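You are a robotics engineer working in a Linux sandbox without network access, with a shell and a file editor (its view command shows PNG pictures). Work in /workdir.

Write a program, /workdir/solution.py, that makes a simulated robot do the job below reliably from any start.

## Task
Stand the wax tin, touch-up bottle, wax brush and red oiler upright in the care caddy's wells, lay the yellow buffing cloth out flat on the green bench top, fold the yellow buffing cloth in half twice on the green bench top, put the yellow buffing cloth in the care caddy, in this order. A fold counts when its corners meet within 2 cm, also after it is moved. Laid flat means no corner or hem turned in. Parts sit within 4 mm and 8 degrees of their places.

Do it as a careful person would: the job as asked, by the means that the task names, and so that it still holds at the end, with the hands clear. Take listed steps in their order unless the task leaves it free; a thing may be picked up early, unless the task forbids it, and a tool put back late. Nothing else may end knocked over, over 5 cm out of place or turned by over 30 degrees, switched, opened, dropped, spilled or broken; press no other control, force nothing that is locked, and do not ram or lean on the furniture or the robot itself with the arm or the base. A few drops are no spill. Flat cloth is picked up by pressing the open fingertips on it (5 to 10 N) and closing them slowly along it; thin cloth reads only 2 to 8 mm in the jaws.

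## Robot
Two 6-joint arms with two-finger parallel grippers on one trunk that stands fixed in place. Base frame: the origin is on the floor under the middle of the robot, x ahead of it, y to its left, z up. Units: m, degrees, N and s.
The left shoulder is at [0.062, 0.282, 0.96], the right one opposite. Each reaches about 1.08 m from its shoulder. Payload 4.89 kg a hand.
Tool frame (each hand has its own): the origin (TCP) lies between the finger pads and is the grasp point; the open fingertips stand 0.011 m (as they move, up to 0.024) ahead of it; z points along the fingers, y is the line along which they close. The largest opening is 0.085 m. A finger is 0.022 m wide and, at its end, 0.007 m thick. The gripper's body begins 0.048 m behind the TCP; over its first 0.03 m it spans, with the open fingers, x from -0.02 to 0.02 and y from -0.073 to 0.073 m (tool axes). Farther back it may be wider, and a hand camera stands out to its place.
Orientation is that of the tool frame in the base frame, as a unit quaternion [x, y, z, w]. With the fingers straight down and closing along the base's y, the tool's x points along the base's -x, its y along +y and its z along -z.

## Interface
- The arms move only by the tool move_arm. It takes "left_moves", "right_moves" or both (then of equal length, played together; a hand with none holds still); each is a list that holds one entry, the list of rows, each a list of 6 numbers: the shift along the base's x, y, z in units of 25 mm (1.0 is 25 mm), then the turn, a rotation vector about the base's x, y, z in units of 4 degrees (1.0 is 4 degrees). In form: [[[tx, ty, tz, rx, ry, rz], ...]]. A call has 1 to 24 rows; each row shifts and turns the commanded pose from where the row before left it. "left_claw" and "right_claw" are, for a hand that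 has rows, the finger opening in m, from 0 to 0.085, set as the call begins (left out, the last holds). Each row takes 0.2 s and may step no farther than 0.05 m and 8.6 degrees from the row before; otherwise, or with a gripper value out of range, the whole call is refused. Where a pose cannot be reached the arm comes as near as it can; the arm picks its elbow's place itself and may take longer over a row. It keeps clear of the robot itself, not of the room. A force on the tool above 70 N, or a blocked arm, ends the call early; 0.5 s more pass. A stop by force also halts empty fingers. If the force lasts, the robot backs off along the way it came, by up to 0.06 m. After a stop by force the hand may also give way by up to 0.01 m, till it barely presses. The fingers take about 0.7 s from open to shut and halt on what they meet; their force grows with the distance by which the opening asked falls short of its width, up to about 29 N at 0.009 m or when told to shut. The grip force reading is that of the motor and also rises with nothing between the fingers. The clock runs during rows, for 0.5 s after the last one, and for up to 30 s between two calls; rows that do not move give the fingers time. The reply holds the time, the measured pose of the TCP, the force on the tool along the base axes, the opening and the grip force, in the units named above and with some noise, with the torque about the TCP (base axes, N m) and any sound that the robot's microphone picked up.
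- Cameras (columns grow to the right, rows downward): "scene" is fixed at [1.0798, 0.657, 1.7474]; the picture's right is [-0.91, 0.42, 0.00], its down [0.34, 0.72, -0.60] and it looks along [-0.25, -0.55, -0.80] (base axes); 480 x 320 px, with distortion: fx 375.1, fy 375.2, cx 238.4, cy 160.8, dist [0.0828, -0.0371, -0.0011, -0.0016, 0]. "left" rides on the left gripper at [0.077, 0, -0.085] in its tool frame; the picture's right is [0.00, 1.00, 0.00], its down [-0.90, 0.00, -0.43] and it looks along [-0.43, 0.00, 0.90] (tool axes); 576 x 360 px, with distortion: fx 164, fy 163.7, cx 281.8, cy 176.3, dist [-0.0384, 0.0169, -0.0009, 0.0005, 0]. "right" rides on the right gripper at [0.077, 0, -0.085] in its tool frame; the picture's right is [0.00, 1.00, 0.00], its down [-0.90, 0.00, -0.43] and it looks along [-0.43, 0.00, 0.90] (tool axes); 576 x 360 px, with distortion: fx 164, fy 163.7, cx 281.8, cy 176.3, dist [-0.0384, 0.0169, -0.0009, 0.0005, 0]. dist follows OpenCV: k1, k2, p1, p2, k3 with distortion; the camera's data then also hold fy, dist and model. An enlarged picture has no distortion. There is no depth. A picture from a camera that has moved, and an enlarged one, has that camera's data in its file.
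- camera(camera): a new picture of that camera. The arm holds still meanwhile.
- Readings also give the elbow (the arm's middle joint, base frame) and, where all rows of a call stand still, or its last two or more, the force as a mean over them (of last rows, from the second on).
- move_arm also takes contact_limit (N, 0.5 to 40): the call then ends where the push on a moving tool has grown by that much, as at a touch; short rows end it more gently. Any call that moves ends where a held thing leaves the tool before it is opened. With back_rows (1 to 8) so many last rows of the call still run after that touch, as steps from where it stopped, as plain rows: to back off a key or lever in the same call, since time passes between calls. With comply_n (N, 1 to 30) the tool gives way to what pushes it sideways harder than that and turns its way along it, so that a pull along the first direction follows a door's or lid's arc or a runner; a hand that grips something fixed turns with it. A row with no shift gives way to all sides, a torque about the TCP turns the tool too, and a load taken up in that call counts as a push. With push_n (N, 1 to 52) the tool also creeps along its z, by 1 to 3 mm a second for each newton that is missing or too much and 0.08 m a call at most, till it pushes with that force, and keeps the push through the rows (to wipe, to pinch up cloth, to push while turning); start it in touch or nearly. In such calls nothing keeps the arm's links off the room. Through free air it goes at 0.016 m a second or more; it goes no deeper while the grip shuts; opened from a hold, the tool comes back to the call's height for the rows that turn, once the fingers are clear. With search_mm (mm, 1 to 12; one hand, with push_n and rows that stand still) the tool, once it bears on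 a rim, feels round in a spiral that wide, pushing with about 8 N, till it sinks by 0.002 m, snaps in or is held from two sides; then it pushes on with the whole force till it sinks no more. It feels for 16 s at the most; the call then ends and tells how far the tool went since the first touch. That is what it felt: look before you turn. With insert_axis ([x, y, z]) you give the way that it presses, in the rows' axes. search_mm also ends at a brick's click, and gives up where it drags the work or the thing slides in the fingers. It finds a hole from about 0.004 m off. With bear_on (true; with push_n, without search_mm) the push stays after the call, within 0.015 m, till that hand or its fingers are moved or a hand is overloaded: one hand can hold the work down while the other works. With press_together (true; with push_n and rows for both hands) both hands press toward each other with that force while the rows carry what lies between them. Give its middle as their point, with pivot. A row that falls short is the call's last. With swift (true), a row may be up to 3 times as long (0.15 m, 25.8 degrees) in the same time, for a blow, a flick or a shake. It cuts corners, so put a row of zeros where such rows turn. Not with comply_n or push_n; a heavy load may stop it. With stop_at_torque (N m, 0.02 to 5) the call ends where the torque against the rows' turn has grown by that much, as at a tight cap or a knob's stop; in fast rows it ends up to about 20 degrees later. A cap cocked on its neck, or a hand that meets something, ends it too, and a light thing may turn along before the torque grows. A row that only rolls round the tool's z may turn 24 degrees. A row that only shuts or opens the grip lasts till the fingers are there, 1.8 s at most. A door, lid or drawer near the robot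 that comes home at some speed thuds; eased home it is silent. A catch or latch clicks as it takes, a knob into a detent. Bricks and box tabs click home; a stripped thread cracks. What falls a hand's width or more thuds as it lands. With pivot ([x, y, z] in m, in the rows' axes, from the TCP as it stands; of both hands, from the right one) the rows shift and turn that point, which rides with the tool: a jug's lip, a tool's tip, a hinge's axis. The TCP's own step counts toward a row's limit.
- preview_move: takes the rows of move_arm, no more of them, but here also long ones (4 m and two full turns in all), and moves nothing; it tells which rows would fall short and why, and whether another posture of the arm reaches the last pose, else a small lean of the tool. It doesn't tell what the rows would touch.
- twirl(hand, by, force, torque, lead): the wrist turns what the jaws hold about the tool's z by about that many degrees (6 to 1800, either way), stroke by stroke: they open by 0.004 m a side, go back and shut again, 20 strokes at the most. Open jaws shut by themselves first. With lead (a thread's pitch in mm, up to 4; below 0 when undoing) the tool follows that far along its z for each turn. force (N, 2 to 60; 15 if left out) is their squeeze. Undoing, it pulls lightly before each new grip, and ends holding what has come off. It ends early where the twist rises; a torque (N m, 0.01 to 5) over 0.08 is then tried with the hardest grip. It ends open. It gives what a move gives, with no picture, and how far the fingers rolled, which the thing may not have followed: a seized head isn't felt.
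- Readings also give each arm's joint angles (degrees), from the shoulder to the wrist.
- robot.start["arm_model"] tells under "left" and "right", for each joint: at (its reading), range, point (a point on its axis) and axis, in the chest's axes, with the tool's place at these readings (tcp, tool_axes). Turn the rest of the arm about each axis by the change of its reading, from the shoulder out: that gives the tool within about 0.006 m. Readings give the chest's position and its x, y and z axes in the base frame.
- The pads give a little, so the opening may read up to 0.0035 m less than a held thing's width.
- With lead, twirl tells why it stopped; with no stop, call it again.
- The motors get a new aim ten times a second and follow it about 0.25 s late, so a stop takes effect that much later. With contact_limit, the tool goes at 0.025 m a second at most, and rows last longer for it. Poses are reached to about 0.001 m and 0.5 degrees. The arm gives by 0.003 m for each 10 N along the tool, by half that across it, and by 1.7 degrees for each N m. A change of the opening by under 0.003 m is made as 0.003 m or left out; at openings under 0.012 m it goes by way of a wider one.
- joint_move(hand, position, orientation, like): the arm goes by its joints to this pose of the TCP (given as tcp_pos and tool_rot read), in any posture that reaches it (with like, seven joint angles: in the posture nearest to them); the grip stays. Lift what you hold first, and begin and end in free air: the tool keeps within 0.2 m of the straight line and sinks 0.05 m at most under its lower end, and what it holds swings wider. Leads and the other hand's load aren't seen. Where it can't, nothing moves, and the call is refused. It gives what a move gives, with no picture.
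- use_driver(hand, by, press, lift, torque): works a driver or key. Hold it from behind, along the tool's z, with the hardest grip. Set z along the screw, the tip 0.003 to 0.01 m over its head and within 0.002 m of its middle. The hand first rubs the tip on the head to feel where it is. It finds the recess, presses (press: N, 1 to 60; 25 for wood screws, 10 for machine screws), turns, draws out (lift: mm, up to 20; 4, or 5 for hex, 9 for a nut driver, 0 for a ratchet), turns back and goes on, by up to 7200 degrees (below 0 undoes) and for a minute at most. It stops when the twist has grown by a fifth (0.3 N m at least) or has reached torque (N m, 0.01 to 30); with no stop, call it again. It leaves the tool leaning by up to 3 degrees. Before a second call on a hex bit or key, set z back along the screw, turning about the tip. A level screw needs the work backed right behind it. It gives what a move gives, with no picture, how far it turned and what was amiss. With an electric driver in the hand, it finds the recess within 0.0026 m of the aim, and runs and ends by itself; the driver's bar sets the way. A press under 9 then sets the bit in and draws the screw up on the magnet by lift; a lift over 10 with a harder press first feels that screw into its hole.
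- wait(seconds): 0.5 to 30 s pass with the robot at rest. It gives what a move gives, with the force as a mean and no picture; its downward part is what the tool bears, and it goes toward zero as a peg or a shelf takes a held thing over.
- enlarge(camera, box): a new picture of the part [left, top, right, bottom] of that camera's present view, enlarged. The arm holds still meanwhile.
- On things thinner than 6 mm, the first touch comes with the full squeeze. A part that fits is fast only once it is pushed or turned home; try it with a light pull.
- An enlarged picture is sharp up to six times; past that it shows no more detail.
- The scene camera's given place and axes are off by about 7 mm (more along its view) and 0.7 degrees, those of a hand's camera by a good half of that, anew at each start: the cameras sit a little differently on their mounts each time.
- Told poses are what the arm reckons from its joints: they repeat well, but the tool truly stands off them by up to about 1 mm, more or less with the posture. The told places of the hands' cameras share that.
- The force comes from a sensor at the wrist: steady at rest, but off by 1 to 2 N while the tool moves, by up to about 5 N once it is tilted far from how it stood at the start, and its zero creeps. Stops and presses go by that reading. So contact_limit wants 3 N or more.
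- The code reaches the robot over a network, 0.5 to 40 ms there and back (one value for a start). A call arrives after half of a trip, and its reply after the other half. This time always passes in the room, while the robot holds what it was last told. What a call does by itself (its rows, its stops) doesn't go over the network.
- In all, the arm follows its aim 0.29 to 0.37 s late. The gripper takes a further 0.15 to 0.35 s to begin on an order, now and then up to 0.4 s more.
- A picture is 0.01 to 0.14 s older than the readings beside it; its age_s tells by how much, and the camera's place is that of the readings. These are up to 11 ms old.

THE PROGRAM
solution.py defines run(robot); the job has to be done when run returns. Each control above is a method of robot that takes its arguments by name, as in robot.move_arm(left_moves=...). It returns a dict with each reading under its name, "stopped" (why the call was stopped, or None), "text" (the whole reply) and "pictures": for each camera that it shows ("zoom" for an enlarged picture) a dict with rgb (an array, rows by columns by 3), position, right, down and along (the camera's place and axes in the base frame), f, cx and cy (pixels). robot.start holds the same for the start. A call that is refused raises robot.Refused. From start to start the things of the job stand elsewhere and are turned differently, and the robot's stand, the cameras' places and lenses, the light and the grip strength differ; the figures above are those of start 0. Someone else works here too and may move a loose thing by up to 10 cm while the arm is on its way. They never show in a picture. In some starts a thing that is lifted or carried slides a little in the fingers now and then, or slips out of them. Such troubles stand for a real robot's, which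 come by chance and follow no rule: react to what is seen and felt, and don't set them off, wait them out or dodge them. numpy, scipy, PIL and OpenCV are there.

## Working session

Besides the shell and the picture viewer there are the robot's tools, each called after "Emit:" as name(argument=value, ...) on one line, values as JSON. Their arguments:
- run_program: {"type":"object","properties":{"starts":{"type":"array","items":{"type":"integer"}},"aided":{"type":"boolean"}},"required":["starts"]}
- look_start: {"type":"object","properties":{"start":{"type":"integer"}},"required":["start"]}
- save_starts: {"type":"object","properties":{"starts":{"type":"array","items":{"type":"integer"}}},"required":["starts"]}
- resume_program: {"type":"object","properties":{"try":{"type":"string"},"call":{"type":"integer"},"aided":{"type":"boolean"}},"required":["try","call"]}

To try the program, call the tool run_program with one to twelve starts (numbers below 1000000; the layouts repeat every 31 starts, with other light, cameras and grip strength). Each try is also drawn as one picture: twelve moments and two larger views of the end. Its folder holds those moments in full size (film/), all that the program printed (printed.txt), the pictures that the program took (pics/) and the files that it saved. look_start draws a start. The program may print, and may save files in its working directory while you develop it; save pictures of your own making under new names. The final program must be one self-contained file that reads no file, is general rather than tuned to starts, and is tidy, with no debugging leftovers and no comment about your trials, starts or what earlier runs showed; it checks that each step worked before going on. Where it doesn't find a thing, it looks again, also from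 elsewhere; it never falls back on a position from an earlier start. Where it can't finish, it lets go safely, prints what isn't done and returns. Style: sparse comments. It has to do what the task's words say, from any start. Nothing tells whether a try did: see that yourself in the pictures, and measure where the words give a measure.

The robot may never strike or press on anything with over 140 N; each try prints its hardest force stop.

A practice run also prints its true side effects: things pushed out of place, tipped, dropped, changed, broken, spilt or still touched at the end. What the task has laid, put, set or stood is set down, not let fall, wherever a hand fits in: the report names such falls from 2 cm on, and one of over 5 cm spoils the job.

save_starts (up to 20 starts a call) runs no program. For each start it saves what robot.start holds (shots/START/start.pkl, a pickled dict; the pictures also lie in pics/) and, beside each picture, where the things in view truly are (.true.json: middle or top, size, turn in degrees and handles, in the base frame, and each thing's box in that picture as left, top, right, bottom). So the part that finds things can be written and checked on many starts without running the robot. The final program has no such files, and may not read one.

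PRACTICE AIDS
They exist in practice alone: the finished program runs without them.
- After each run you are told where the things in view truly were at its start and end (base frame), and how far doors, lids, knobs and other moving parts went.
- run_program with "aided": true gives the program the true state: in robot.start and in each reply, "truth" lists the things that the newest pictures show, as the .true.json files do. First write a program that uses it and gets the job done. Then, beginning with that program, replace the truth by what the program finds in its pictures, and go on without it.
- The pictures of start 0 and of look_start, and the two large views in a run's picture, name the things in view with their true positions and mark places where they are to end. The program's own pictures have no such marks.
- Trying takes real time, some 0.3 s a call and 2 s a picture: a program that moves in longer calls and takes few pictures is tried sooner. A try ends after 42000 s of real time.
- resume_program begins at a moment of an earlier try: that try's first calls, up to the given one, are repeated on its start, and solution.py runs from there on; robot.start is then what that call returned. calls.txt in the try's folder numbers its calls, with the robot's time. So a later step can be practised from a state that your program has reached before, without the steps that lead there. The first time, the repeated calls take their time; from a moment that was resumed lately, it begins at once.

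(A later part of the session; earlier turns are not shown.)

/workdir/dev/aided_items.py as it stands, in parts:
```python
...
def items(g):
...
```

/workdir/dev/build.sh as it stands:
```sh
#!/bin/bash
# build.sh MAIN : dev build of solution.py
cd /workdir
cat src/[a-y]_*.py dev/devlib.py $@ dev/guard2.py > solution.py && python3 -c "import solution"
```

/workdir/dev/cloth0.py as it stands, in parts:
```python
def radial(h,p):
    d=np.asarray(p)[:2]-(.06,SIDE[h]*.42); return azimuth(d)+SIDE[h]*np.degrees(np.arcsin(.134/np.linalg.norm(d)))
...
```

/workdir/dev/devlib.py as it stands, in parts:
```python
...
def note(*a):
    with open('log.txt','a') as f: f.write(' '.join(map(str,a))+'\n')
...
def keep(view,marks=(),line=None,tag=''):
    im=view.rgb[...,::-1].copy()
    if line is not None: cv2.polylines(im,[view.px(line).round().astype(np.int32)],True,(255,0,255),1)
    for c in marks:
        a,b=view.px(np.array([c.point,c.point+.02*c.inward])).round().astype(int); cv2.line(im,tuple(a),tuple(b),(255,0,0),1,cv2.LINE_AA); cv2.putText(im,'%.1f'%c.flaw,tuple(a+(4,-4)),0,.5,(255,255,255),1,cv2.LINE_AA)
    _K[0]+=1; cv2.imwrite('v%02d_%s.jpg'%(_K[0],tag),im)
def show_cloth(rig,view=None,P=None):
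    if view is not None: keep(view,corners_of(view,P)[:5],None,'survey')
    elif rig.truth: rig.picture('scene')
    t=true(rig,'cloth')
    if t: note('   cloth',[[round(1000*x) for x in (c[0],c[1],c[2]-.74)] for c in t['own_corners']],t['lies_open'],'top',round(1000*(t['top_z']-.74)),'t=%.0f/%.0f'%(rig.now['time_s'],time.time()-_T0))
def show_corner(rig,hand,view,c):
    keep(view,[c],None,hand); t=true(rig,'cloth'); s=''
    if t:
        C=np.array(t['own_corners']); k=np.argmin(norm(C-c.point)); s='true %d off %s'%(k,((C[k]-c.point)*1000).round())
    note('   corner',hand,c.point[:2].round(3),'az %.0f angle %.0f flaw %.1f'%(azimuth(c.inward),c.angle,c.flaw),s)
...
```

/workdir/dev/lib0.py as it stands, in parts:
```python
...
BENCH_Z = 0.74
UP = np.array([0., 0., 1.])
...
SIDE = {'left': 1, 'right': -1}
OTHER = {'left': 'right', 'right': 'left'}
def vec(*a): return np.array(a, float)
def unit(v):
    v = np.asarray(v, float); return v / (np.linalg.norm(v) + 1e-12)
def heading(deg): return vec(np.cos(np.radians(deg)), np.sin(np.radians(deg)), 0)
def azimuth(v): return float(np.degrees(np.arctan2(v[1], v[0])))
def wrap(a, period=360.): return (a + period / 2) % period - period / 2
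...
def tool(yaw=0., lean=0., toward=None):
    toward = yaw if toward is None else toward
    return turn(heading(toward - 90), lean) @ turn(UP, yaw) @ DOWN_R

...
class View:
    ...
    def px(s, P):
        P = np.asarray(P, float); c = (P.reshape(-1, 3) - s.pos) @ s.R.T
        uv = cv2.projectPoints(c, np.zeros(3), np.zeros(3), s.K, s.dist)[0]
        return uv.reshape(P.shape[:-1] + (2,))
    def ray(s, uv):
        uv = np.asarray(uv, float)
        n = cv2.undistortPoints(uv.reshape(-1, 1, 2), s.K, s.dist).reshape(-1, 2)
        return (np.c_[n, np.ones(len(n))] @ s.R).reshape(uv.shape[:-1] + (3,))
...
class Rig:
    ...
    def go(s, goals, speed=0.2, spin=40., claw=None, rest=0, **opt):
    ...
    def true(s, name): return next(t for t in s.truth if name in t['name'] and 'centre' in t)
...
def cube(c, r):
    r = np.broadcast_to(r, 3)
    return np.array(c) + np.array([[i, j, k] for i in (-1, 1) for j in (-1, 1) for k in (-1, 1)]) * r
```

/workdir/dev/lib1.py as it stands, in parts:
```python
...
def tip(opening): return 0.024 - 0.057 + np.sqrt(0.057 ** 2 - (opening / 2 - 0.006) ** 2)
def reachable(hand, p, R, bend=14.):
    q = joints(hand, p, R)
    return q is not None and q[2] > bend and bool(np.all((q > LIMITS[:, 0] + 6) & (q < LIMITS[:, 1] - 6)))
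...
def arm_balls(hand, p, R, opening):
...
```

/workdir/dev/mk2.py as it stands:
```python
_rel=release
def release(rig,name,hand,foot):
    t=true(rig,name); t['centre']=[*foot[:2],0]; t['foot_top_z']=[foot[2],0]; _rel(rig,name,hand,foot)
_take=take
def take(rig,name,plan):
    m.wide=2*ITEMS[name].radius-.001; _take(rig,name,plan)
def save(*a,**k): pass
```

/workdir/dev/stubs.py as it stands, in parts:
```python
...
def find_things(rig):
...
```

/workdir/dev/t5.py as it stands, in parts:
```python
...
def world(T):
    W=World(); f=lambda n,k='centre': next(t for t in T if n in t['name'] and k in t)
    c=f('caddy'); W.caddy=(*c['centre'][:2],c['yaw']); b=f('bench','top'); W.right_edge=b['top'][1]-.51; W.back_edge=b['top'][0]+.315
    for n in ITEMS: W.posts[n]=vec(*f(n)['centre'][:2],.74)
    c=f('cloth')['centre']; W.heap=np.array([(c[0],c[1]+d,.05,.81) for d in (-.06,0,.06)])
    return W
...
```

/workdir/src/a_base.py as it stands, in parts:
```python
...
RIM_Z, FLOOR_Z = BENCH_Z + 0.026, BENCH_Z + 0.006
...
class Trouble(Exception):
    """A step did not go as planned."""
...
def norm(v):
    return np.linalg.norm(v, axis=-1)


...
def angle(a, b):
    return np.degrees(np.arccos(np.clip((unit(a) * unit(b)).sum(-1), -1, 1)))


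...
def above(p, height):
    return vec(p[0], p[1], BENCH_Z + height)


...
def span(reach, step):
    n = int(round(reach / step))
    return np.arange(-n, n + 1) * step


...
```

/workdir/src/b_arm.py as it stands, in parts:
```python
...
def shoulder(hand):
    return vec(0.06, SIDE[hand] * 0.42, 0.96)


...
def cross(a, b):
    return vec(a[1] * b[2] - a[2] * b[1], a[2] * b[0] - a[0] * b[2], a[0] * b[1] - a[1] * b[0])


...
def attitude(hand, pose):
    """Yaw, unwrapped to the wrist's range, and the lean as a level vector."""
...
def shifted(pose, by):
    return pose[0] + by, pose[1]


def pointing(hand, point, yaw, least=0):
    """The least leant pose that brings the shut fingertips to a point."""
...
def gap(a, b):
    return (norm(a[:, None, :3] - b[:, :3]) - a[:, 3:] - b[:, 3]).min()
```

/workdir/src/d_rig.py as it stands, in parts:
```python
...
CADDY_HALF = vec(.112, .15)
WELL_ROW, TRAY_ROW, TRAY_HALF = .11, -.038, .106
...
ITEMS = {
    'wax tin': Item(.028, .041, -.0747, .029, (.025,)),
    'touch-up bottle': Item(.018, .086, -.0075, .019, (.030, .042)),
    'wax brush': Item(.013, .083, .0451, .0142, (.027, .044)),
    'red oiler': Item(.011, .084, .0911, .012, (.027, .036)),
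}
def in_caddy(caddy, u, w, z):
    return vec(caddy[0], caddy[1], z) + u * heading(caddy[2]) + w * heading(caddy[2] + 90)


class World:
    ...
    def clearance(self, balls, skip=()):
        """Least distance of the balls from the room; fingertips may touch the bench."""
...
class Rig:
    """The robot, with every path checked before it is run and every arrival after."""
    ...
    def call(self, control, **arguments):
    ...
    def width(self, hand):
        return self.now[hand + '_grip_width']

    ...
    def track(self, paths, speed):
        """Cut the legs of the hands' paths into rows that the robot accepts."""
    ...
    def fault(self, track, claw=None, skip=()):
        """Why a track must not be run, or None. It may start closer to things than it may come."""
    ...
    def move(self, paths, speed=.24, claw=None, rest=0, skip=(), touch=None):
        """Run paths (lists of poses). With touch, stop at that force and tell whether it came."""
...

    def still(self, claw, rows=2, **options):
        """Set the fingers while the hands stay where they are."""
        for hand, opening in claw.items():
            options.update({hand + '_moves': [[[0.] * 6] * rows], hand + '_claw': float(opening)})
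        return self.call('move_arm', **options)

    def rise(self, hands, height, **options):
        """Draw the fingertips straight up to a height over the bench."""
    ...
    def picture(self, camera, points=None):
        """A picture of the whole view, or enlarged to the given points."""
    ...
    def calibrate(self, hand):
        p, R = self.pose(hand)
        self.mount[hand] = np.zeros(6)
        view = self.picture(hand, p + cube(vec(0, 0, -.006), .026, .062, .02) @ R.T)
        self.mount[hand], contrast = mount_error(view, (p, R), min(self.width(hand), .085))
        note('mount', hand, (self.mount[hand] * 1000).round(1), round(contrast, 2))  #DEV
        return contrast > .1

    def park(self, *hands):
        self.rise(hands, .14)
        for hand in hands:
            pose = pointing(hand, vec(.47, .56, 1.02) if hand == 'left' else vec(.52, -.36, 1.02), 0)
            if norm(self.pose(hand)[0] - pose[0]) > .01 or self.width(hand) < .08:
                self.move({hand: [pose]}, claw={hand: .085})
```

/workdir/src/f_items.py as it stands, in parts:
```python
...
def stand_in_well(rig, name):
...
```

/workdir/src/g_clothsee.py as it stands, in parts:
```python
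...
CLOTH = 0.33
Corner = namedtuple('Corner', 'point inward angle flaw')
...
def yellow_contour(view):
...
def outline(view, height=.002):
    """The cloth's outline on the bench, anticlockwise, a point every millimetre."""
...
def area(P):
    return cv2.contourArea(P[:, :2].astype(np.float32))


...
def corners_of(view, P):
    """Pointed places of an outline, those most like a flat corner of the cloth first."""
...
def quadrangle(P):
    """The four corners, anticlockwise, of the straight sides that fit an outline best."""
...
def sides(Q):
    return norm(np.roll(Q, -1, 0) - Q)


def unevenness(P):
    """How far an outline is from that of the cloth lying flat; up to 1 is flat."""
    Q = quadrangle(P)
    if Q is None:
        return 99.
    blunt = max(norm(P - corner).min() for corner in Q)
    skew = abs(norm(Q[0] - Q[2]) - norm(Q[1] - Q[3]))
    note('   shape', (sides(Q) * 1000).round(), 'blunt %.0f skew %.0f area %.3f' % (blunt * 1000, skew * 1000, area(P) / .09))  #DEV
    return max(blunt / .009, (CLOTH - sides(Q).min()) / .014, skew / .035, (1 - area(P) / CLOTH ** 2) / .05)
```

```bash
cd /workdir; cp src/h_cloth.py dev/h_cloth_v1.py; cat > src/h_cloth.py <<'E'


# ---------------------------------------------------------------- handling the cloth

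JAW = .044
HELD = .04


def work_middle(world):
    """Where the cloth is to lie flat: at the front of the bench, left of the caddy."""
    caddy = max(in_caddy(world.caddy, u, w, 0)[1] for u, w in cube(vec(0, 0), *CADDY_HALF))
    return above((world.front + .19, min(max(caddy + .26, .11), world.left - .19)), 0)


def holds(rig, hand):
    return .0012 < rig.width(hand) < .025


def need_hold(rig, *hands):
    for hand in hands:
        if not holds(rig, hand):
            raise Trouble(f'the cloth is not in the {hand} hand')


def survey(rig, spot, half=.25):
    """Look down on the cloth with the left hand; gives the picture and the outline."""
    rig.park('right')
    rig.rise(['left'], .12)
    for _ in range(3):
        eye = above((min(spot[0] + .02, .95), np.clip(spot[1], 0, .5)), .14 + half / 2)
        rig.move({'left': [pointing('left', eye, 0)]}, claw={'left': .085})
        view = rig.picture('left', cube(spot, half, half, 0))
        try:
            P = outline(view)
            uv = view.px(P)
            if uv.min() > 2 and np.all(uv.max(0) < view.size - 3):
                break
        except Trouble:
            pass
        P = outline(rig.picture('left'))
        spot, half = (P.min(0) + P.max(0)) / 2, half + .04
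    else:
        raise Trouble('the cloth is not wholly in view')
    show_cloth(rig, view, P)  #DEV
    return view, P


def on_cloth(point, yaw, lean, jaw):
    """The pose with both fingertips on the bench, either side of a point."""
    R = tool(yaw, lean)
    return above(point, .011 * abs(np.sin(np.radians(lean)))) - tip(jaw) * R[:, 2], R


def corner_pose(rig, hand, corner, jaw=JAW):
    """Astride a corner, closing along its bisector, the outer finger just off its tip."""
    for skew in (0, -12, 12, -25, 25):
        yaw = azimuth(corner.inward) + 90 * SIDE[hand] + skew
        for lean in sorted(range(-39, 40, 3), key=abs):
            pose = on_cloth(corner.point + (jaw / 2 - .002) * corner.inward, yaw, lean, jaw)
            if (reachable(hand, pose, 20) and reachable(hand, shifted(pose, .09 * UP), 10)
                    and rig.world.clearance(arm_balls(hand, pose, jaw)) > .003):
                return pose
    raise Trouble(f'the {hand} hand cannot get at the corner at {corner.point.round(2)}')


def closer_look(rig, hand, corner, within=.035):
    view = rig.picture(hand, cube(corner.point, .06, .06, 0))
    near = [c for c in corners_of(view, outline(view)) if norm(c.point - corner.point) < within]
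    if not near:
        raise Trouble('the corner is not where it was')
    corner = min(near, key=lambda c: c.flaw + norm(c.point - corner.point) / .015)
    show_corner(rig, hand, view, corner)  #DEV
    return corner


def press_and_close(rig, poses, jaw):
    """Press the open fingertips on the cloth and close them along it."""
    claw = {hand: jaw for hand in poses}
    rig.move({hand: [shifted(pose, .05 * UP), shifted(pose, .012 * UP)] for hand, pose in poses.items()}, .12, claw)
    for hand, pose in poses.items():
        rig.move({hand: [shifted(pose, -.005 * UP)]}, touch=4)
    rig.still(claw, 1, push_n=7)
    rig.still({hand: 0 for hand in poses}, 3, push_n=7)
    note('   pinch', *['%s %.4f lean %.0f z %.4f F %.1f' % (h, rig.width(h), angle(p[1][:, 2], -UP), rig.tips(h)[2], rig.now[h + '_wrist_force'][2]) for h, p in poses.items()])  #DEV
    return all(holds(rig, hand) for hand in poses)


def pinch(rig, hand, corner):
    """Take a corner, with a larger bite after each miss."""
    for jaw in (JAW, .054, .066):
        rig.rise([hand], .085)
        rig.move({hand: [shifted(corner_pose(rig, hand, corner, jaw), .09 * UP)]}, claw={hand: .07})
        corner = closer_look(rig, hand, corner)
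        if press_and_close(rig, {hand: corner_pose(rig, hand, corner, jaw)}, jaw):
            return
        rig.still({hand: jaw})
    raise Trouble('the corner will not be pinched')


def let_go(rig, *hands, jaw=JAW):
    rig.still({hand: jaw for hand in hands}, 4)
    rig.rise(hands, .09, speed=.15)


def carry(rig, stops, speed=.2):
    """Lead the holding hands through stops: for each hand a list of (fingertip point, yaw)."""
    rig.move({hand: [pointing(hand, *stop) for stop in path] for hand, path in stops.items()}, speed)
    need_hold(rig, *stops)


def carry_between(rig, stops, turned=0, speed=.15):
    """The same for both hands: stops are (middle, span)."""
    carry(rig, {hand: [(middle + vec(0, s * length / 2, 0), -s * turned) for middle, length in stops]
                for hand, s in SIDE.items()}, speed)


def stretch(rig, middle, turned):
    """Hold the cloth up between the hands and draw it taut; gives the span."""
    start = float(np.clip(norm(rig.tips('left') - rig.tips('right')) - .03, .22, .3))
    rig.rise(SIDE, .08)
    carry_between(rig, [(middle, start)], turned, .2)
    rig.move({hand: [pointing(hand, middle + vec(0, s * .215, 0), -s * turned)] for hand, s in SIDE.items()}, touch=3)
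    need_hold(rig, *SIDE)
    length = norm(rig.tips('left') - rig.tips('right'))
    note('   taut %.3f' % length, rig.width('left'), rig.width('right'))  #DEV
    show_cloth(rig)  #DEV
    return length


def hanging_length(rig):
    """How far the cloth hangs below the left hand, seen from the right one."""
    top = rig.tips('left')
    view = rig.picture('right')
    rays = view.ray(yellow_contour(view))
    level = unit((top - view.pos) * (1, 1, 0))
    ahead = rays @ level
    heights = view.pos[2] + rays[:, 2] * ((top - view.pos) @ level) / np.maximum(ahead, .1)
    return float(np.clip(top[2] - heights.min(), .15, .46))


def draw_out(rig, corner):
    """Hang the cloth from the left hand, trail it on the bench and take its end with the right."""
    x, y, _ = work_middle(rig.world) - (.03, .14, 0)
    pinch(rig, 'left', corner)
    rig.rise(['left'], .12)
    watch = above((x - .22, y - .16), .24)
    toward = azimuth(vec(x, y) - watch[:2])
    rig.move({'left': [pointing('left', above((x, y), .48), 0)], 'right': [(watch, tool(toward, 65))]}, rest=2)
    need_hold(rig, 'left')
    length = hanging_length(rig)
    note('   hangs %.3f' % length)  #DEV
    show_cloth(rig)  #DEV
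    stops = [(0, length + .01), (.08, length - .05), (.22, length - .1), (.3, max(length - .22, .06))]
    carry(rig, {'left': [(above((x, y + dy), height), 0) for dy, height in stops]}, .16)
    end = above((x, y + .06), 0)
    rig.move({'right': [pointing('right', above(end + (.03, -.02, 0), .16), 0)]}, claw={'right': .085})
    view = rig.picture('right', cube(end, .13, .13, 0))
    tips = [c for c in corners_of(view, outline(view)) if norm(c.point - end) < .16 and c.inward[1] > 0]
    if not tips:
        raise Trouble('the end of the cloth is not to be seen')
    pinch(rig, 'right', min(tips, key=lambda c: c.point[1] / .012 + c.flaw))


def lay_flat(rig, length, way):
    """With a hem taut between the hands, trail the cloth over the bench and let it go."""
    middle = work_middle(rig.world)
    end = middle + (way * (CLOTH / 2 - .7 * HELD), 0, .005)
    start = end + (-way * (.39 if way > 0 else .34), 0, .275)
    carry_between(rig, [(start + .05 * UP, length - .005), (start, length - .005), (end, length - .005)], 45 * way)
    show_cloth(rig)  #DEV
    let_go(rig, *SIDE)


def hem_pairs(rig, corners):
    """Pairs of corners (left hand's, right hand's) that may end one hem, likeliest first."""
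    pairs = []
    for a in corners:
        for b in corners:
            line = a.point - b.point
            way = np.sign(cross(line, a.inward + b.inward)[2])
            if .17 < norm(line) < CLOTH + .03 and -20 < azimuth(line) < 140:
                try:
                    grips = [arm_balls(hand, corner_pose(rig, hand, c), .07) for hand, c in zip(SIDE, (a, b))]
                except Trouble:
                    continue
                if gap(*grips) > .03:
                    square = (angle(a.inward, heading(azimuth(-line) - 45 * way))
                              + angle(b.inward, heading(azimuth(line) + 45 * way)))
                    pairs.append((a.flaw + b.flaw + abs(CLOTH - norm(line)) / .04 + square / 40, way, a, b))
    return sorted(pairs, key=lambda pair: pair[0])


def give_up_hold(rig):
    """Lower whatever the hands still hold onto the bench, let it go and draw back."""
    middle = work_middle(rig.world)
    hands = [hand for hand in SIDE if holds(rig, hand)]
    empty = [hand for hand in SIDE if hand not in hands]
    if empty:
        rig.still({hand: .06 for hand in empty})
        rig.park(*empty)
    high = [hand for hand in hands if rig.tips(hand)[2] > BENCH_Z + .03]
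    if high:
        rig.move({hand: [pointing(hand, middle + (0, SIDE[hand] * .11, height), rig.yaw(hand))
                         for height in (rig.tips(hand)[2] - BENCH_Z, .025)] for hand in hands}, .15)
    if hands:
        let_go(rig, *hands, jaw=.05)
        rig.park(*hands)
E
cat > src/i_fold.py <<'E'


# ---------------------------------------------------------------- folding and stowing

def line_poses(rig, ends, way, moves, jaw):
    """Poses for both hands astride the ends of a line, fit for the moves that follow."""
    def options(hand, point):
        poses = [(abs(lean) / 12 + abs(wrap(yaw - radial(hand, point))) / 120, on_cloth(point, yaw, lean, jaw))
                 for yaw in azimuth(way) + vec(90, -90) for lean in range(-36, 37, 6)]
        return [(cost, pose) for cost, pose in poses if rig.world.clearance(arm_balls(hand, pose, jaw)) > .003
                and all(reachable(hand, shifted(pose, move), 14) for move in moves)]

    pairs = [(a + b, {'left': left, 'right': right}) for p, q in (ends, ends[::-1])
             for rights in [options('right', q)] for a, left in options('left', p) for b, right in rights]
    for _, poses in sorted(pairs, key=lambda pair: pair[0]):
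        if all(gap(*[arm_balls(hand, shifted(pose, move), jaw) for hand, pose in poses.items()]) > .018 for move in moves):
            return poses
    raise Trouble('the hands cannot both get at the fold line')


def fold(rig, Q, way):
    """Pinch both ends of the line that halves the cloth, lift it and lay it over along way."""
    Q = min((np.roll(Q, k, 0) for k in range(4)), key=lambda Q: angle(Q[1] - Q[0], way))
    ends = np.array([Q[0] + Q[1], Q[2] + Q[3]]) / 2
    along = unit(ends[1] - ends[0])
    way = cross(along, UP)
    jaw = .05
    hang = (CLOTH - jaw) / 2
    moves = [0 * UP, -.07 * way + (hang + .015) * UP, -.06 * way + (hang - .015) * UP, -.02 * way + (hang - .02) * UP,
             hang * way + .006 * UP]
    poses = line_poses(rig, ends + .014 * vec(1, -1)[:, None] * along, way, moves, jaw)
    rig.rise(SIDE, .1)
    for hand, pose in poses.items():
        rig.move({hand: [shifted(pose, .09 * UP)]}, claw={hand: jaw})
    if not press_and_close(rig, poses, jaw):
        raise Trouble('the fold line will not be pinched')
    show_cloth(rig)  #DEV
    rig.move({hand: [shifted(pose, moves[1])] for hand, pose in poses.items()}, .1, rest=2)
    show_cloth(rig)  #DEV
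    need_hold(rig, *SIDE)
    rig.move({hand: [shifted(pose, move) for move in moves[2:]] for hand, pose in poses.items()}, .1)
    show_cloth(rig)  #DEV
    let_go(rig, *SIDE, jaw=.04)


def tray_paths(rig, jaw):
    """Ways to trail the folded cloth along a diagonal of the tray, the best first."""
    paths = []
    middle = in_caddy(rig.world.caddy, 0, TRAY_ROW, FLOOR_Z)
    hang = CLOTH / np.sqrt(2) - jaw - .01
    for diagonal in (-45, -135, 45, 135):
        way = heading(rig.world.caddy[2] + diagonal)
        end = middle + (hang - CLOTH / np.sqrt(8)) * way + .01 * UP
        stops = [end - (hang + .03) * way + (hang + .05) * UP, end - (hang + .03) * way + (hang - .02) * UP, end]
        for facing in (90, -90):
            try:
                path = [pointing('right', stop, azimuth(way) + facing) for stop in stops]
            except Trouble:
                continue
            if rig.world.clearance(arm_balls('right', path[-1], jaw), ['caddy']) > .004:
                paths.append(((diagonal > 0) + angle(path[-1][1][:, 2], -UP) / 20, facing, path))
    return sorted(paths, key=lambda path: path[0])


def stow(rig, stack, inward):
    """Take the folded cloth by its four corners and trail it into the tray."""
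    jaw = .05
    rig.park('left')
    for _, facing, path in tray_paths(rig, jaw):
        poses = [on_cloth(stack + (jaw / 2 + .008) * inward, azimuth(-inward) + facing, lean, jaw)
                 for lean in sorted(range(-30, 31, 3), key=abs)]
        poses = [pose for pose in poses if reachable('right', pose, 20) and reachable('right', shifted(pose, .09 * UP))]
        if poses:
            break
    else:
        raise Trouble('the right hand cannot bring the cloth into the caddy')
    rig.rise(['right'], .1)
    rig.move({'right': [shifted(poses[0], .09 * UP)]}, claw={'right': jaw})
    if not press_and_close(rig, {'right': poses[0]}, jaw):
        raise Trouble('the folded cloth will not be pinched')
    lifted = pointing('right', above(rig.tips('right') + .08 * inward, .28), rig.yaw('right'))
    rig.move({'right': [lifted, pointing('right', above(path[0][0], .28), attitude('right', path[0])[0]), path[0]]}, .15, rest=3)
    show_cloth(rig)  #DEV
    need_hold(rig, 'right')
    rig.move({'right': path[1:]}, .1, skip=['caddy'])
    rig.still({'right': .04}, 4)
    rig.rise(['right'], .14, speed=.15, skip=['caddy'])
E
sed -i 's#area(P) / .09#area(P) / CLOTH ** 2#' src/g_clothsee.py
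cat > dev/x4.py <<'E'

_items=run
def own(rig):
    rig.picture('scene'); t=true(rig,'cloth')
    if not t: rig.picture('left'); t=true(rig,'cloth')
    return np.array(t['own_corners'])
def lower_diagonal(rig,length,variant):
    M=work_middle(rig.world)+(.02,0,0); C=own(rig); k=np.argmin(norm(C-rig.tips('right'))); B,D=(k+1)%4,(k+3)%4; out=[]
    for slack in (.005,.04,.08,.13,.18):
        carry_between(rig,[(M+.36*UP,length-slack)]); rig.call('wait',seconds=.8); C=own(rig); out.append(((C[B]-C[D])*1000).round().astype(int).tolist()[:2])
    note('   WINGS',out,'low %.3f'%(C[[B,D],2].min()-.74)); slack=(.06,.11,.16)[variant%3]
    carry_between(rig,[(M+.36*UP,length-slack),(M+.12*UP,length-slack),(M+.008*UP,length-.02)],speed=.12); show_cloth(rig); let_go(rig,*SIDE)
def is_true(rig,c): return norm(own.C[:,:2]-c.point[:2]).min()<.014
def corner_fold(rig,Q,sweep):
    M=Q.mean(0); far={h:max(Q,key=lambda q:q[0]+s*q[1]) for h,s in SIDE.items()}; near={h:max(Q,key=lambda q:-q[0]+s*q[1]) for h,s in SIDE.items()}
    for h in SIDE: pinch(rig,h,Corner(far[h],unit(M-far[h]),90,0))
    stops={}
    for h,s in SIDE.items():
        a=rig.tips(h); b=above(near[h]+HELD*unit(M-near[h]),.008); stops[h]=[(a+t*(b-a)+z*UP,-s*y) for t,z,y in ((.15,.05,60),(.5,.1,90),(.85,.05,120),(1,0,135))]
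    carry(rig,stops,.1); show_cloth(rig); rig.still({h:JAW for h in SIDE},4)
    if sweep: show_cloth(rig); rig.move({h:[shifted(rig.pose(h),.05*unit(near[h]-M)*(1,1,0))] for h in SIDE},.06)
    rig.rise(SIDE,.09,speed=.15)
def run(robot):
    rig=Rig(robot); variant=int(abs(robot.start['pictures']['scene']['position'][0])*1e4); note('VARIANT',variant%3,variant//3%4)
    for h in SIDE: rig.calibrate(h)
    find_things(rig)
    for name in ITEMS: stand_in_well(rig,name)
    find_things(rig); note('ITEMS DONE',rig.n,rig.now['time_s']); rig.world.posts.pop('cloth',0)
    for rnd in range(6):
        try:
            view,P=survey(rig,work_middle(rig.world)); t=true(rig,'cloth'); own.C=np.array(t['own_corners']); u=unevenness(P)
            corners=corners_of(view,P); good=[c for c in corners if is_true(rig,c)]; pairs=hem_pairs(rig,corners)
            ids=lambda p:[int(np.argmin(norm(own.C-c.point))) if is_true(rig,c) else -9 for c in p[2:]]
            note('ROUND',rnd,'call',rig.n,'open',t['lies_open'],'area %.2f uneven %.1f'%(area(P)/CLOTH**2,u),'flaws',[('%.1f'%c.flaw)+'*'*bool(is_true(rig,c)) for c in corners[:5]],'pairs',[(round(float(p[0]),1),ids(p)) for p in pairs[:3]])
            if t['lies_open']>=.9 and sides(own.C).min()>.305: break
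            if rnd==5: return
            pairs=[p for p in pairs if min(ids(p))>=0 and sum(ids(p))%2==1 and p[0]<9]
            if pairs:
                _,way,a,b=pairs[0]; pinch(rig,'left',a); pinch(rig,'right',b)
                length=stretch(rig,work_middle(rig.world)+(-.1*way,0,.34),45*way)
            else:
                draw_out(rig,(good or corners)[0]); way=1; length=stretch(rig,work_middle(rig.world)+(.02,0,.34),0)
            if length<.31: lay_flat(rig,length,way)
            else: lower_diagonal(rig,length,variant+rnd)
        except Trouble as e: note('TROUBLE',e); give_up_hold(rig)
    note('FLAT',rig.n); Q=quadrangle(P); v=variant//3%4
    if v<2: fold(rig,Q,vec(-1,0,0))
    else: corner_fold(rig,Q,v==3)
    view,P=survey(rig,work_middle(rig.world)-(.06,0,0),.22); note('FOLD1',rig.n); unevenness(P)
    fold(rig,quadrangle(P),vec(0,-1,0))
    view,P=survey(rig,work_middle(rig.world)-(.06,.06,0),.16); note('FOLD2',rig.n); unevenness(P); Q=quadrangle(P)
    stack=min(Q,key=lambda q:norm(q-own(rig).mean(0))); stow(rig,stack,unit(Q.mean(0)-stack))
    keep(rig.picture('right',cube(in_caddy(rig.world.caddy,0,TRAY_ROW,FLOOR_Z),.16,.16,0)),tag='survey'); show_cloth(rig); note('STOWED'); rig.park('right')
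E
bash dev/build.sh dev/stubs.py dev/x4.py
cat dev/mk2.py > dev/mk3.py; cat >> dev/mk3.py <<'E'
_S={'n':0}; _rp=Rig.__init__
def _init(self,r):
    global RIG; RIG=self; _rp(self,r)
Rig.__init__=_init
def _poly(names):
    if 'find_things' in names or 'stand_in_well' in names: return np.zeros((3,3))
    m.wide=.002; M=work_middle(RIG.world)+UP*.002; f=lambda *p:np.array([M+(x,y,0) for x,y in p]); L=.165
    if 'survey' in names:
        _S['n']+=1; _S['p']=[f((.1,.18),(.05,.1),(.06,-.05),(.13,-.05),(.15,.12)),f((L,L),(-L,L),(-L,-L),(.1,-L),(L,-.09)),f((L,L),(.1,L),(-L,.1),(-L,-L),(L,-L)),f((L,L),(-L,L),(-L,-L),(L,-L)),f((0,L),(-L,L),(-L,-L),(0,-L)),f((0,0),(-L,0),(-L,-L),(0,-L))][min(_S['n']-1,5)]
        t=true(RIG,'cloth'); t['own_corners']=(f((L,L),(-L,L),(-L,-L),(L,-L)) if _S['n']<6 else f((0,0),(0,0),(0,0),(0,0))).tolist(); t['lies_open']=.95 if _S['n']>3 else .5
    elif 'hanging_length' in names: T=RIG.tips('left'); return np.array([T,T+(-.04,.04,-.3),T+(0,0,-.44),T+(.04,-.04,-.3)])
    elif 'draw_out' in names and 'pinch' not in names: _S['p']=f((-.05,-.08),(0,-.03),(0,.1),(-.1,.1),(-.1,-.03))
    return _S['p']
m.poly=_poly
_st=stretch
def stretch(rig,mid,turned):
    l=_st(rig,mid,turned); return .276 if turned else .386
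E
(for s in 0 2 6 9 13 24 26 28 29 7; do echo "$s $(python3 dev/mock.py $s /workdir/dev/mk3.py | tail -2 | tr '\n' ' ') $(grep -E 'VARIANT|TROUBLE|Error|Trouble|FLAT|FOLD|STOWED' /tmp/mock/log.txt | cut -c1-110 | tr '\n' ' ')"; done) 2>&1 | cut -c1-330
```

```text
/workdir/dev/mock.py:51: RuntimeWarning: invalid value encountered in cast
  cv2.fillPoly(im,[(v.px(P)*16).astype(np.int32)],(190,155,50),cv2.LINE_AA,4); d['rgb']=im
0 sim 191.1999999999987  VARIANT 1 3 TROUBLE the arms would meet at [0.92 0.05 0.86]     raise Trouble(fault) <run_path>.Trouble: the arms would meet at [0.92 0.05 0.86]     except Trouble as e: note('TROUBLE',e); give_up_hold(rig)     raise Trouble(fault) <run_path>.Trouble: the arms would meet at [0.93 0.05 0.84] 
/workdir/dev/mock.py:51: RuntimeWarning: invalid value encountered in cast
  cv2.fillPoly(im,[(v.px(P)*16).astype(np.int32)],(190,155,50),cv2.LINE_AA,4); d['rgb']=im
2 sim 268.7999999999952  VARIANT 0 1 FLAT 178 FOLD1 197 FOLD2 216 STOWED 
6 sim 233.39999999999668  VARIANT 0 1 FLAT 177 FOLD1 196 FOLD2 215     raise Trouble('the right hand cannot bring the cloth into the caddy') <run_path>.Trouble: the right hand cannot bring the cloth into the caddy 
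/workdir/dev/mock.py:51: RuntimeWarning: invalid value encountered in cast
  cv2.fillPoly(im,[(v.px(P)*16).astype(np.int32)],(190,155,50),cv2.LINE_AA,4); d['rgb']=im
9 sim 221.1999999999971  VARIANT 1 0 TROUBLE the arms would meet at [0.64 0.04 0.85] FLAT 166 FOLD1 185 FOLD2 204     raise Trouble('the right hand cannot bring the cloth into the caddy') <run_path>.Trouble: the right hand cannot bring the cloth into the caddy 
13 sim 164.6999999999994  VARIANT 0 3 TROUBLE the arms would meet at [0.92 0.06 0.86]     raise Trouble(fault) <run_path>.Trouble: the arms would meet at [0.92 0.06 0.86]     except Trouble as e: note('TROUBLE',e); give_up_hold(rig)     raise Trouble(fault) <run_path>.Trouble: the arms would meet at [0.92 0.06 0.84] 
24 sim 172.69999999999914  VARIANT 1 3 TROUBLE the arms would meet at [0.9  0.08 0.88]     raise Trouble(fault) <run_path>.Trouble: the arms would meet at [0.9  0.08 0.88]     except Trouble as e: note('TROUBLE',e); give_up_hold(rig)     raise Trouble(fault) <run_path>.Trouble: the arms would meet at [0.91 0.09 0.84] 
26 sim 168.3999999999993  VARIANT 2 3 TROUBLE the arms would meet at [0.9  0.08 0.88]     raise Trouble(fault) <run_path>.Trouble: the arms would meet at [0.9  0.08 0.88]     except Trouble as e: note('TROUBLE',e); give_up_hold(rig)     raise Trouble(fault) <run_path>.Trouble: the arms would meet at [0.93 0.06 0.84] 
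/workdir/dev/mock.py:51: RuntimeWarning: invalid value encountered in cast
  cv2.fillPoly(im,[(v.px(P)*16).astype(np.int32)],(190,155,50),cv2.LINE_AA,4); d['rgb']=im
28 sim 215.49999999999739  VARIANT 2 1 TROUBLE the arms would meet at [0.64 0.   0.87] FLAT 167 FOLD1 186     raise Trouble(fault) <run_path>.Trouble: the arms would meet at [0.78 0.05 0.83] 
/workdir/dev/mock.py:51: RuntimeWarning: invalid value encountered in cast
  cv2.fillPoly(im,[(v.px(P)*16).astype(np.int32)],(190,155,50),cv2.LINE_AA,4); d['rgb']=im
29 sim 240.99999999999648  VARIANT 2 0 FLAT 179 FOLD1 198 FOLD2 217     raise Trouble('the right hand cannot bring the cloth into the caddy') <run_path>.Trouble: the right hand cannot bring the cloth into the caddy 
/workdir/dev/mock.py:51: RuntimeWarning: invalid value encountered in cast
  cv2.fillPoly(im,[(v.px(P)*16).astype(np.int32)],(190,155,50),cv2.LINE_AA,4); d['rgb']=im
7 sim 263.9999999999954  VARIANT 2 1 FLAT 178 FOLD1 197 FOLD2 216 STOWED 
```

```bash
cd /workdir; python3 - <<'E'
p='src/d_rig.py'; s=open(p).read()
s=s.replace("""    def still(self""","""    def reach(self, hand, pose, opening):
        \"\"\"Bring an empty hand to a pose, by a detour if the other arm is in the way.\"\"\"
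        away = unit((pose[0] - self.pose(OTHER[hand])[0]) * (1, 1, 0))
        home = unit((shoulder(hand) - pose[0]) * (1, 1, 0))
        paths = [[pose]] + [[shifted(pose, far * way + .03 * UP), pose]
                            for far in (.1, .2, .3) for way in (unit(away + home), away, home)]
        claw = {hand: opening}
        path = next((path for path in paths if not self.fault(self.track({hand: path}, .24), claw)), paths[0])
        self.move({hand: path}, claw=claw)

    def still(self""")
s=s.replace("self.move({hand: [pose]}, claw={hand: .085})","self.reach(hand, pose, .085)")
open(p,'w').write(s)
p='src/h_cloth.py'; s=open(p).read()
s=s.replace("rig.move({hand: [shifted(corner_pose(rig, hand, corner, jaw), .09 * UP)]}, claw={hand: .07})","rig.reach(hand, shifted(corner_pose(rig, hand, corner, jaw), .09 * UP), .07)")
s=s.replace("""    start = float(np.clip(norm(rig.tips('left') - rig.tips('right')) - .03, .22, .3))
    rig.rise(SIDE, .08)
    carry_between(rig, [(middle, start)], turned, .2)
""","""    rig.rise(SIDE, .08)
    line, start = rig.tips('left') - rig.tips('right'), (rig.tips('left') + rig.tips('right')) / 2
    length, slant = norm(line[:2]), azimuth(line)
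    slack = np.clip(length - .02, .235, .3)
    carry(rig, {hand: [(start + t * (middle - start) + s * (length + t * (slack - length)) / 2 * heading(slant + t * (90 - slant)),
                        (1 - t) * rig.yaw(hand) - t * s * turned) for t in (.25, .5, .75, 1)] for hand, s in SIDE.items()})
""")
s=s.replace("if gap(*grips) > .03:","if gap(*grips) > .035:").replace("-20 < azimuth(line) < 140","10 < azimuth(line) < 150")
open(p,'w').write(s)
p='src/i_fold.py'; s=open(p).read()
s=s.replace("def fold(rig, Q, way):","def fold(rig, Q, way, shift):")
s=s.replace("""    moves = [0 * UP, -.07 * way + (hang + .015) * UP, -.06 * way + (hang - .015) * UP, -.02 * way + (hang - .02) * UP,
             hang * way + .006 * UP]
""","""    stops = ((0, 0), (0, hang + .02), (shift - .22, hang + .02), (shift - .2, hang - .015), (shift - .17, hang - .02),
             (shift, .006))
    moves = [ahead * way + height * UP for ahead, height in stops]
""")
s=s.replace("""    rig.rise(SIDE, .1)
    for hand, pose in poses.items():
        rig.move({hand: [shifted(pose, .09 * UP)]}, claw={hand: jaw})
""","""    rig.park(*SIDE)
    for hand in sorted(poses, key=lambda hand: -poses[hand][0][0]):
        rig.reach(hand, shifted(poses[hand], .09 * UP), jaw)
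""")
s=s.replace("[shifted(pose, moves[1])] for hand, pose in poses.items()}, .1, rest=2)","[shifted(pose, move) for move in moves[1:3]] for hand, pose in poses.items()}, .12, rest=3)").replace("for move in moves[2:]]","for move in moves[3:]]")
open(p,'w').write(s)
p='dev/x4.py'; s=open(p).read()
s=s.replace("fold(rig,Q,vec(-1,0,0))","fold(rig,Q,vec(1,0,0),-.02)").replace("vec(0,-1,0))","vec(0,1,0),.02)")
s=s.replace("stack=min(Q,key=lambda q:norm(q-own(rig).mean(0)))","stack=min(Q,key=lambda q:q[0]+q[1])")
open(p,'w').write(s)
E
bash dev/build.sh dev/stubs.py dev/x4.py
cat > dev/sm3.sh <<'E'
cd /workdir; h=$1; shift; for s in $@; do echo "$s $(python3 -W ignore dev/mock.py $s /workdir/dev/$h 2>&1| tail -2 | tr '\n' ' ') $(grep -E '^(VARIANT|TROUBLE|[A-Za-z]*Error|<run|FLAT|FOLD|STOWED)' /tmp/mock/log.txt | cut -c1-110 | tr '\n' ' ')"; done 2>&1 | cut -c1-300
E
bash dev/sm3.sh mk3.py 0 2 6 9 13 24 26 28 29 7
```

```text
0 sim 291.69999999999465  VARIANT 1 3 FLAT 193 FOLD1 216 FOLD2 236 STOWED 
2 sim 245.7999999999961  VARIANT 0 1 FLAT 178 FOLD1 198 <run_path>.Trouble: the arms would meet at [0.68 0.15 0.9 ] 
6 sim 270.699999999995  VARIANT 0 1 FLAT 177 FOLD1 197 FOLD2 217 STOWED 
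9 sim 267.09999999999513  VARIANT 1 0 FLAT 177 FOLD1 197 FOLD2 217 STOWED 
13 sim 268.1999999999951  VARIANT 0 3 FLAT 176 FOLD1 199 FOLD2 219 STOWED 
24 sim 275.39999999999486  VARIANT 1 3 FLAT 178 FOLD1 201 FOLD2 221 STOWED 
26 sim 270.6999999999951  VARIANT 2 3 FLAT 177 FOLD1 200 FOLD2 220 STOWED 
28 sim 269.0999999999951  VARIANT 2 1 FLAT 178 FOLD1 198 FOLD2 218 STOWED 
29 sim 246.0999999999961  VARIANT 2 0 FLAT 179 FOLD1 199 <run_path>.Trouble: the arms would meet at [0.68 0.17 0.9 ] 
7 sim 274.1999999999949  VARIANT 2 1 FLAT 178 FOLD1 198 FOLD2 218 STOWED 
```

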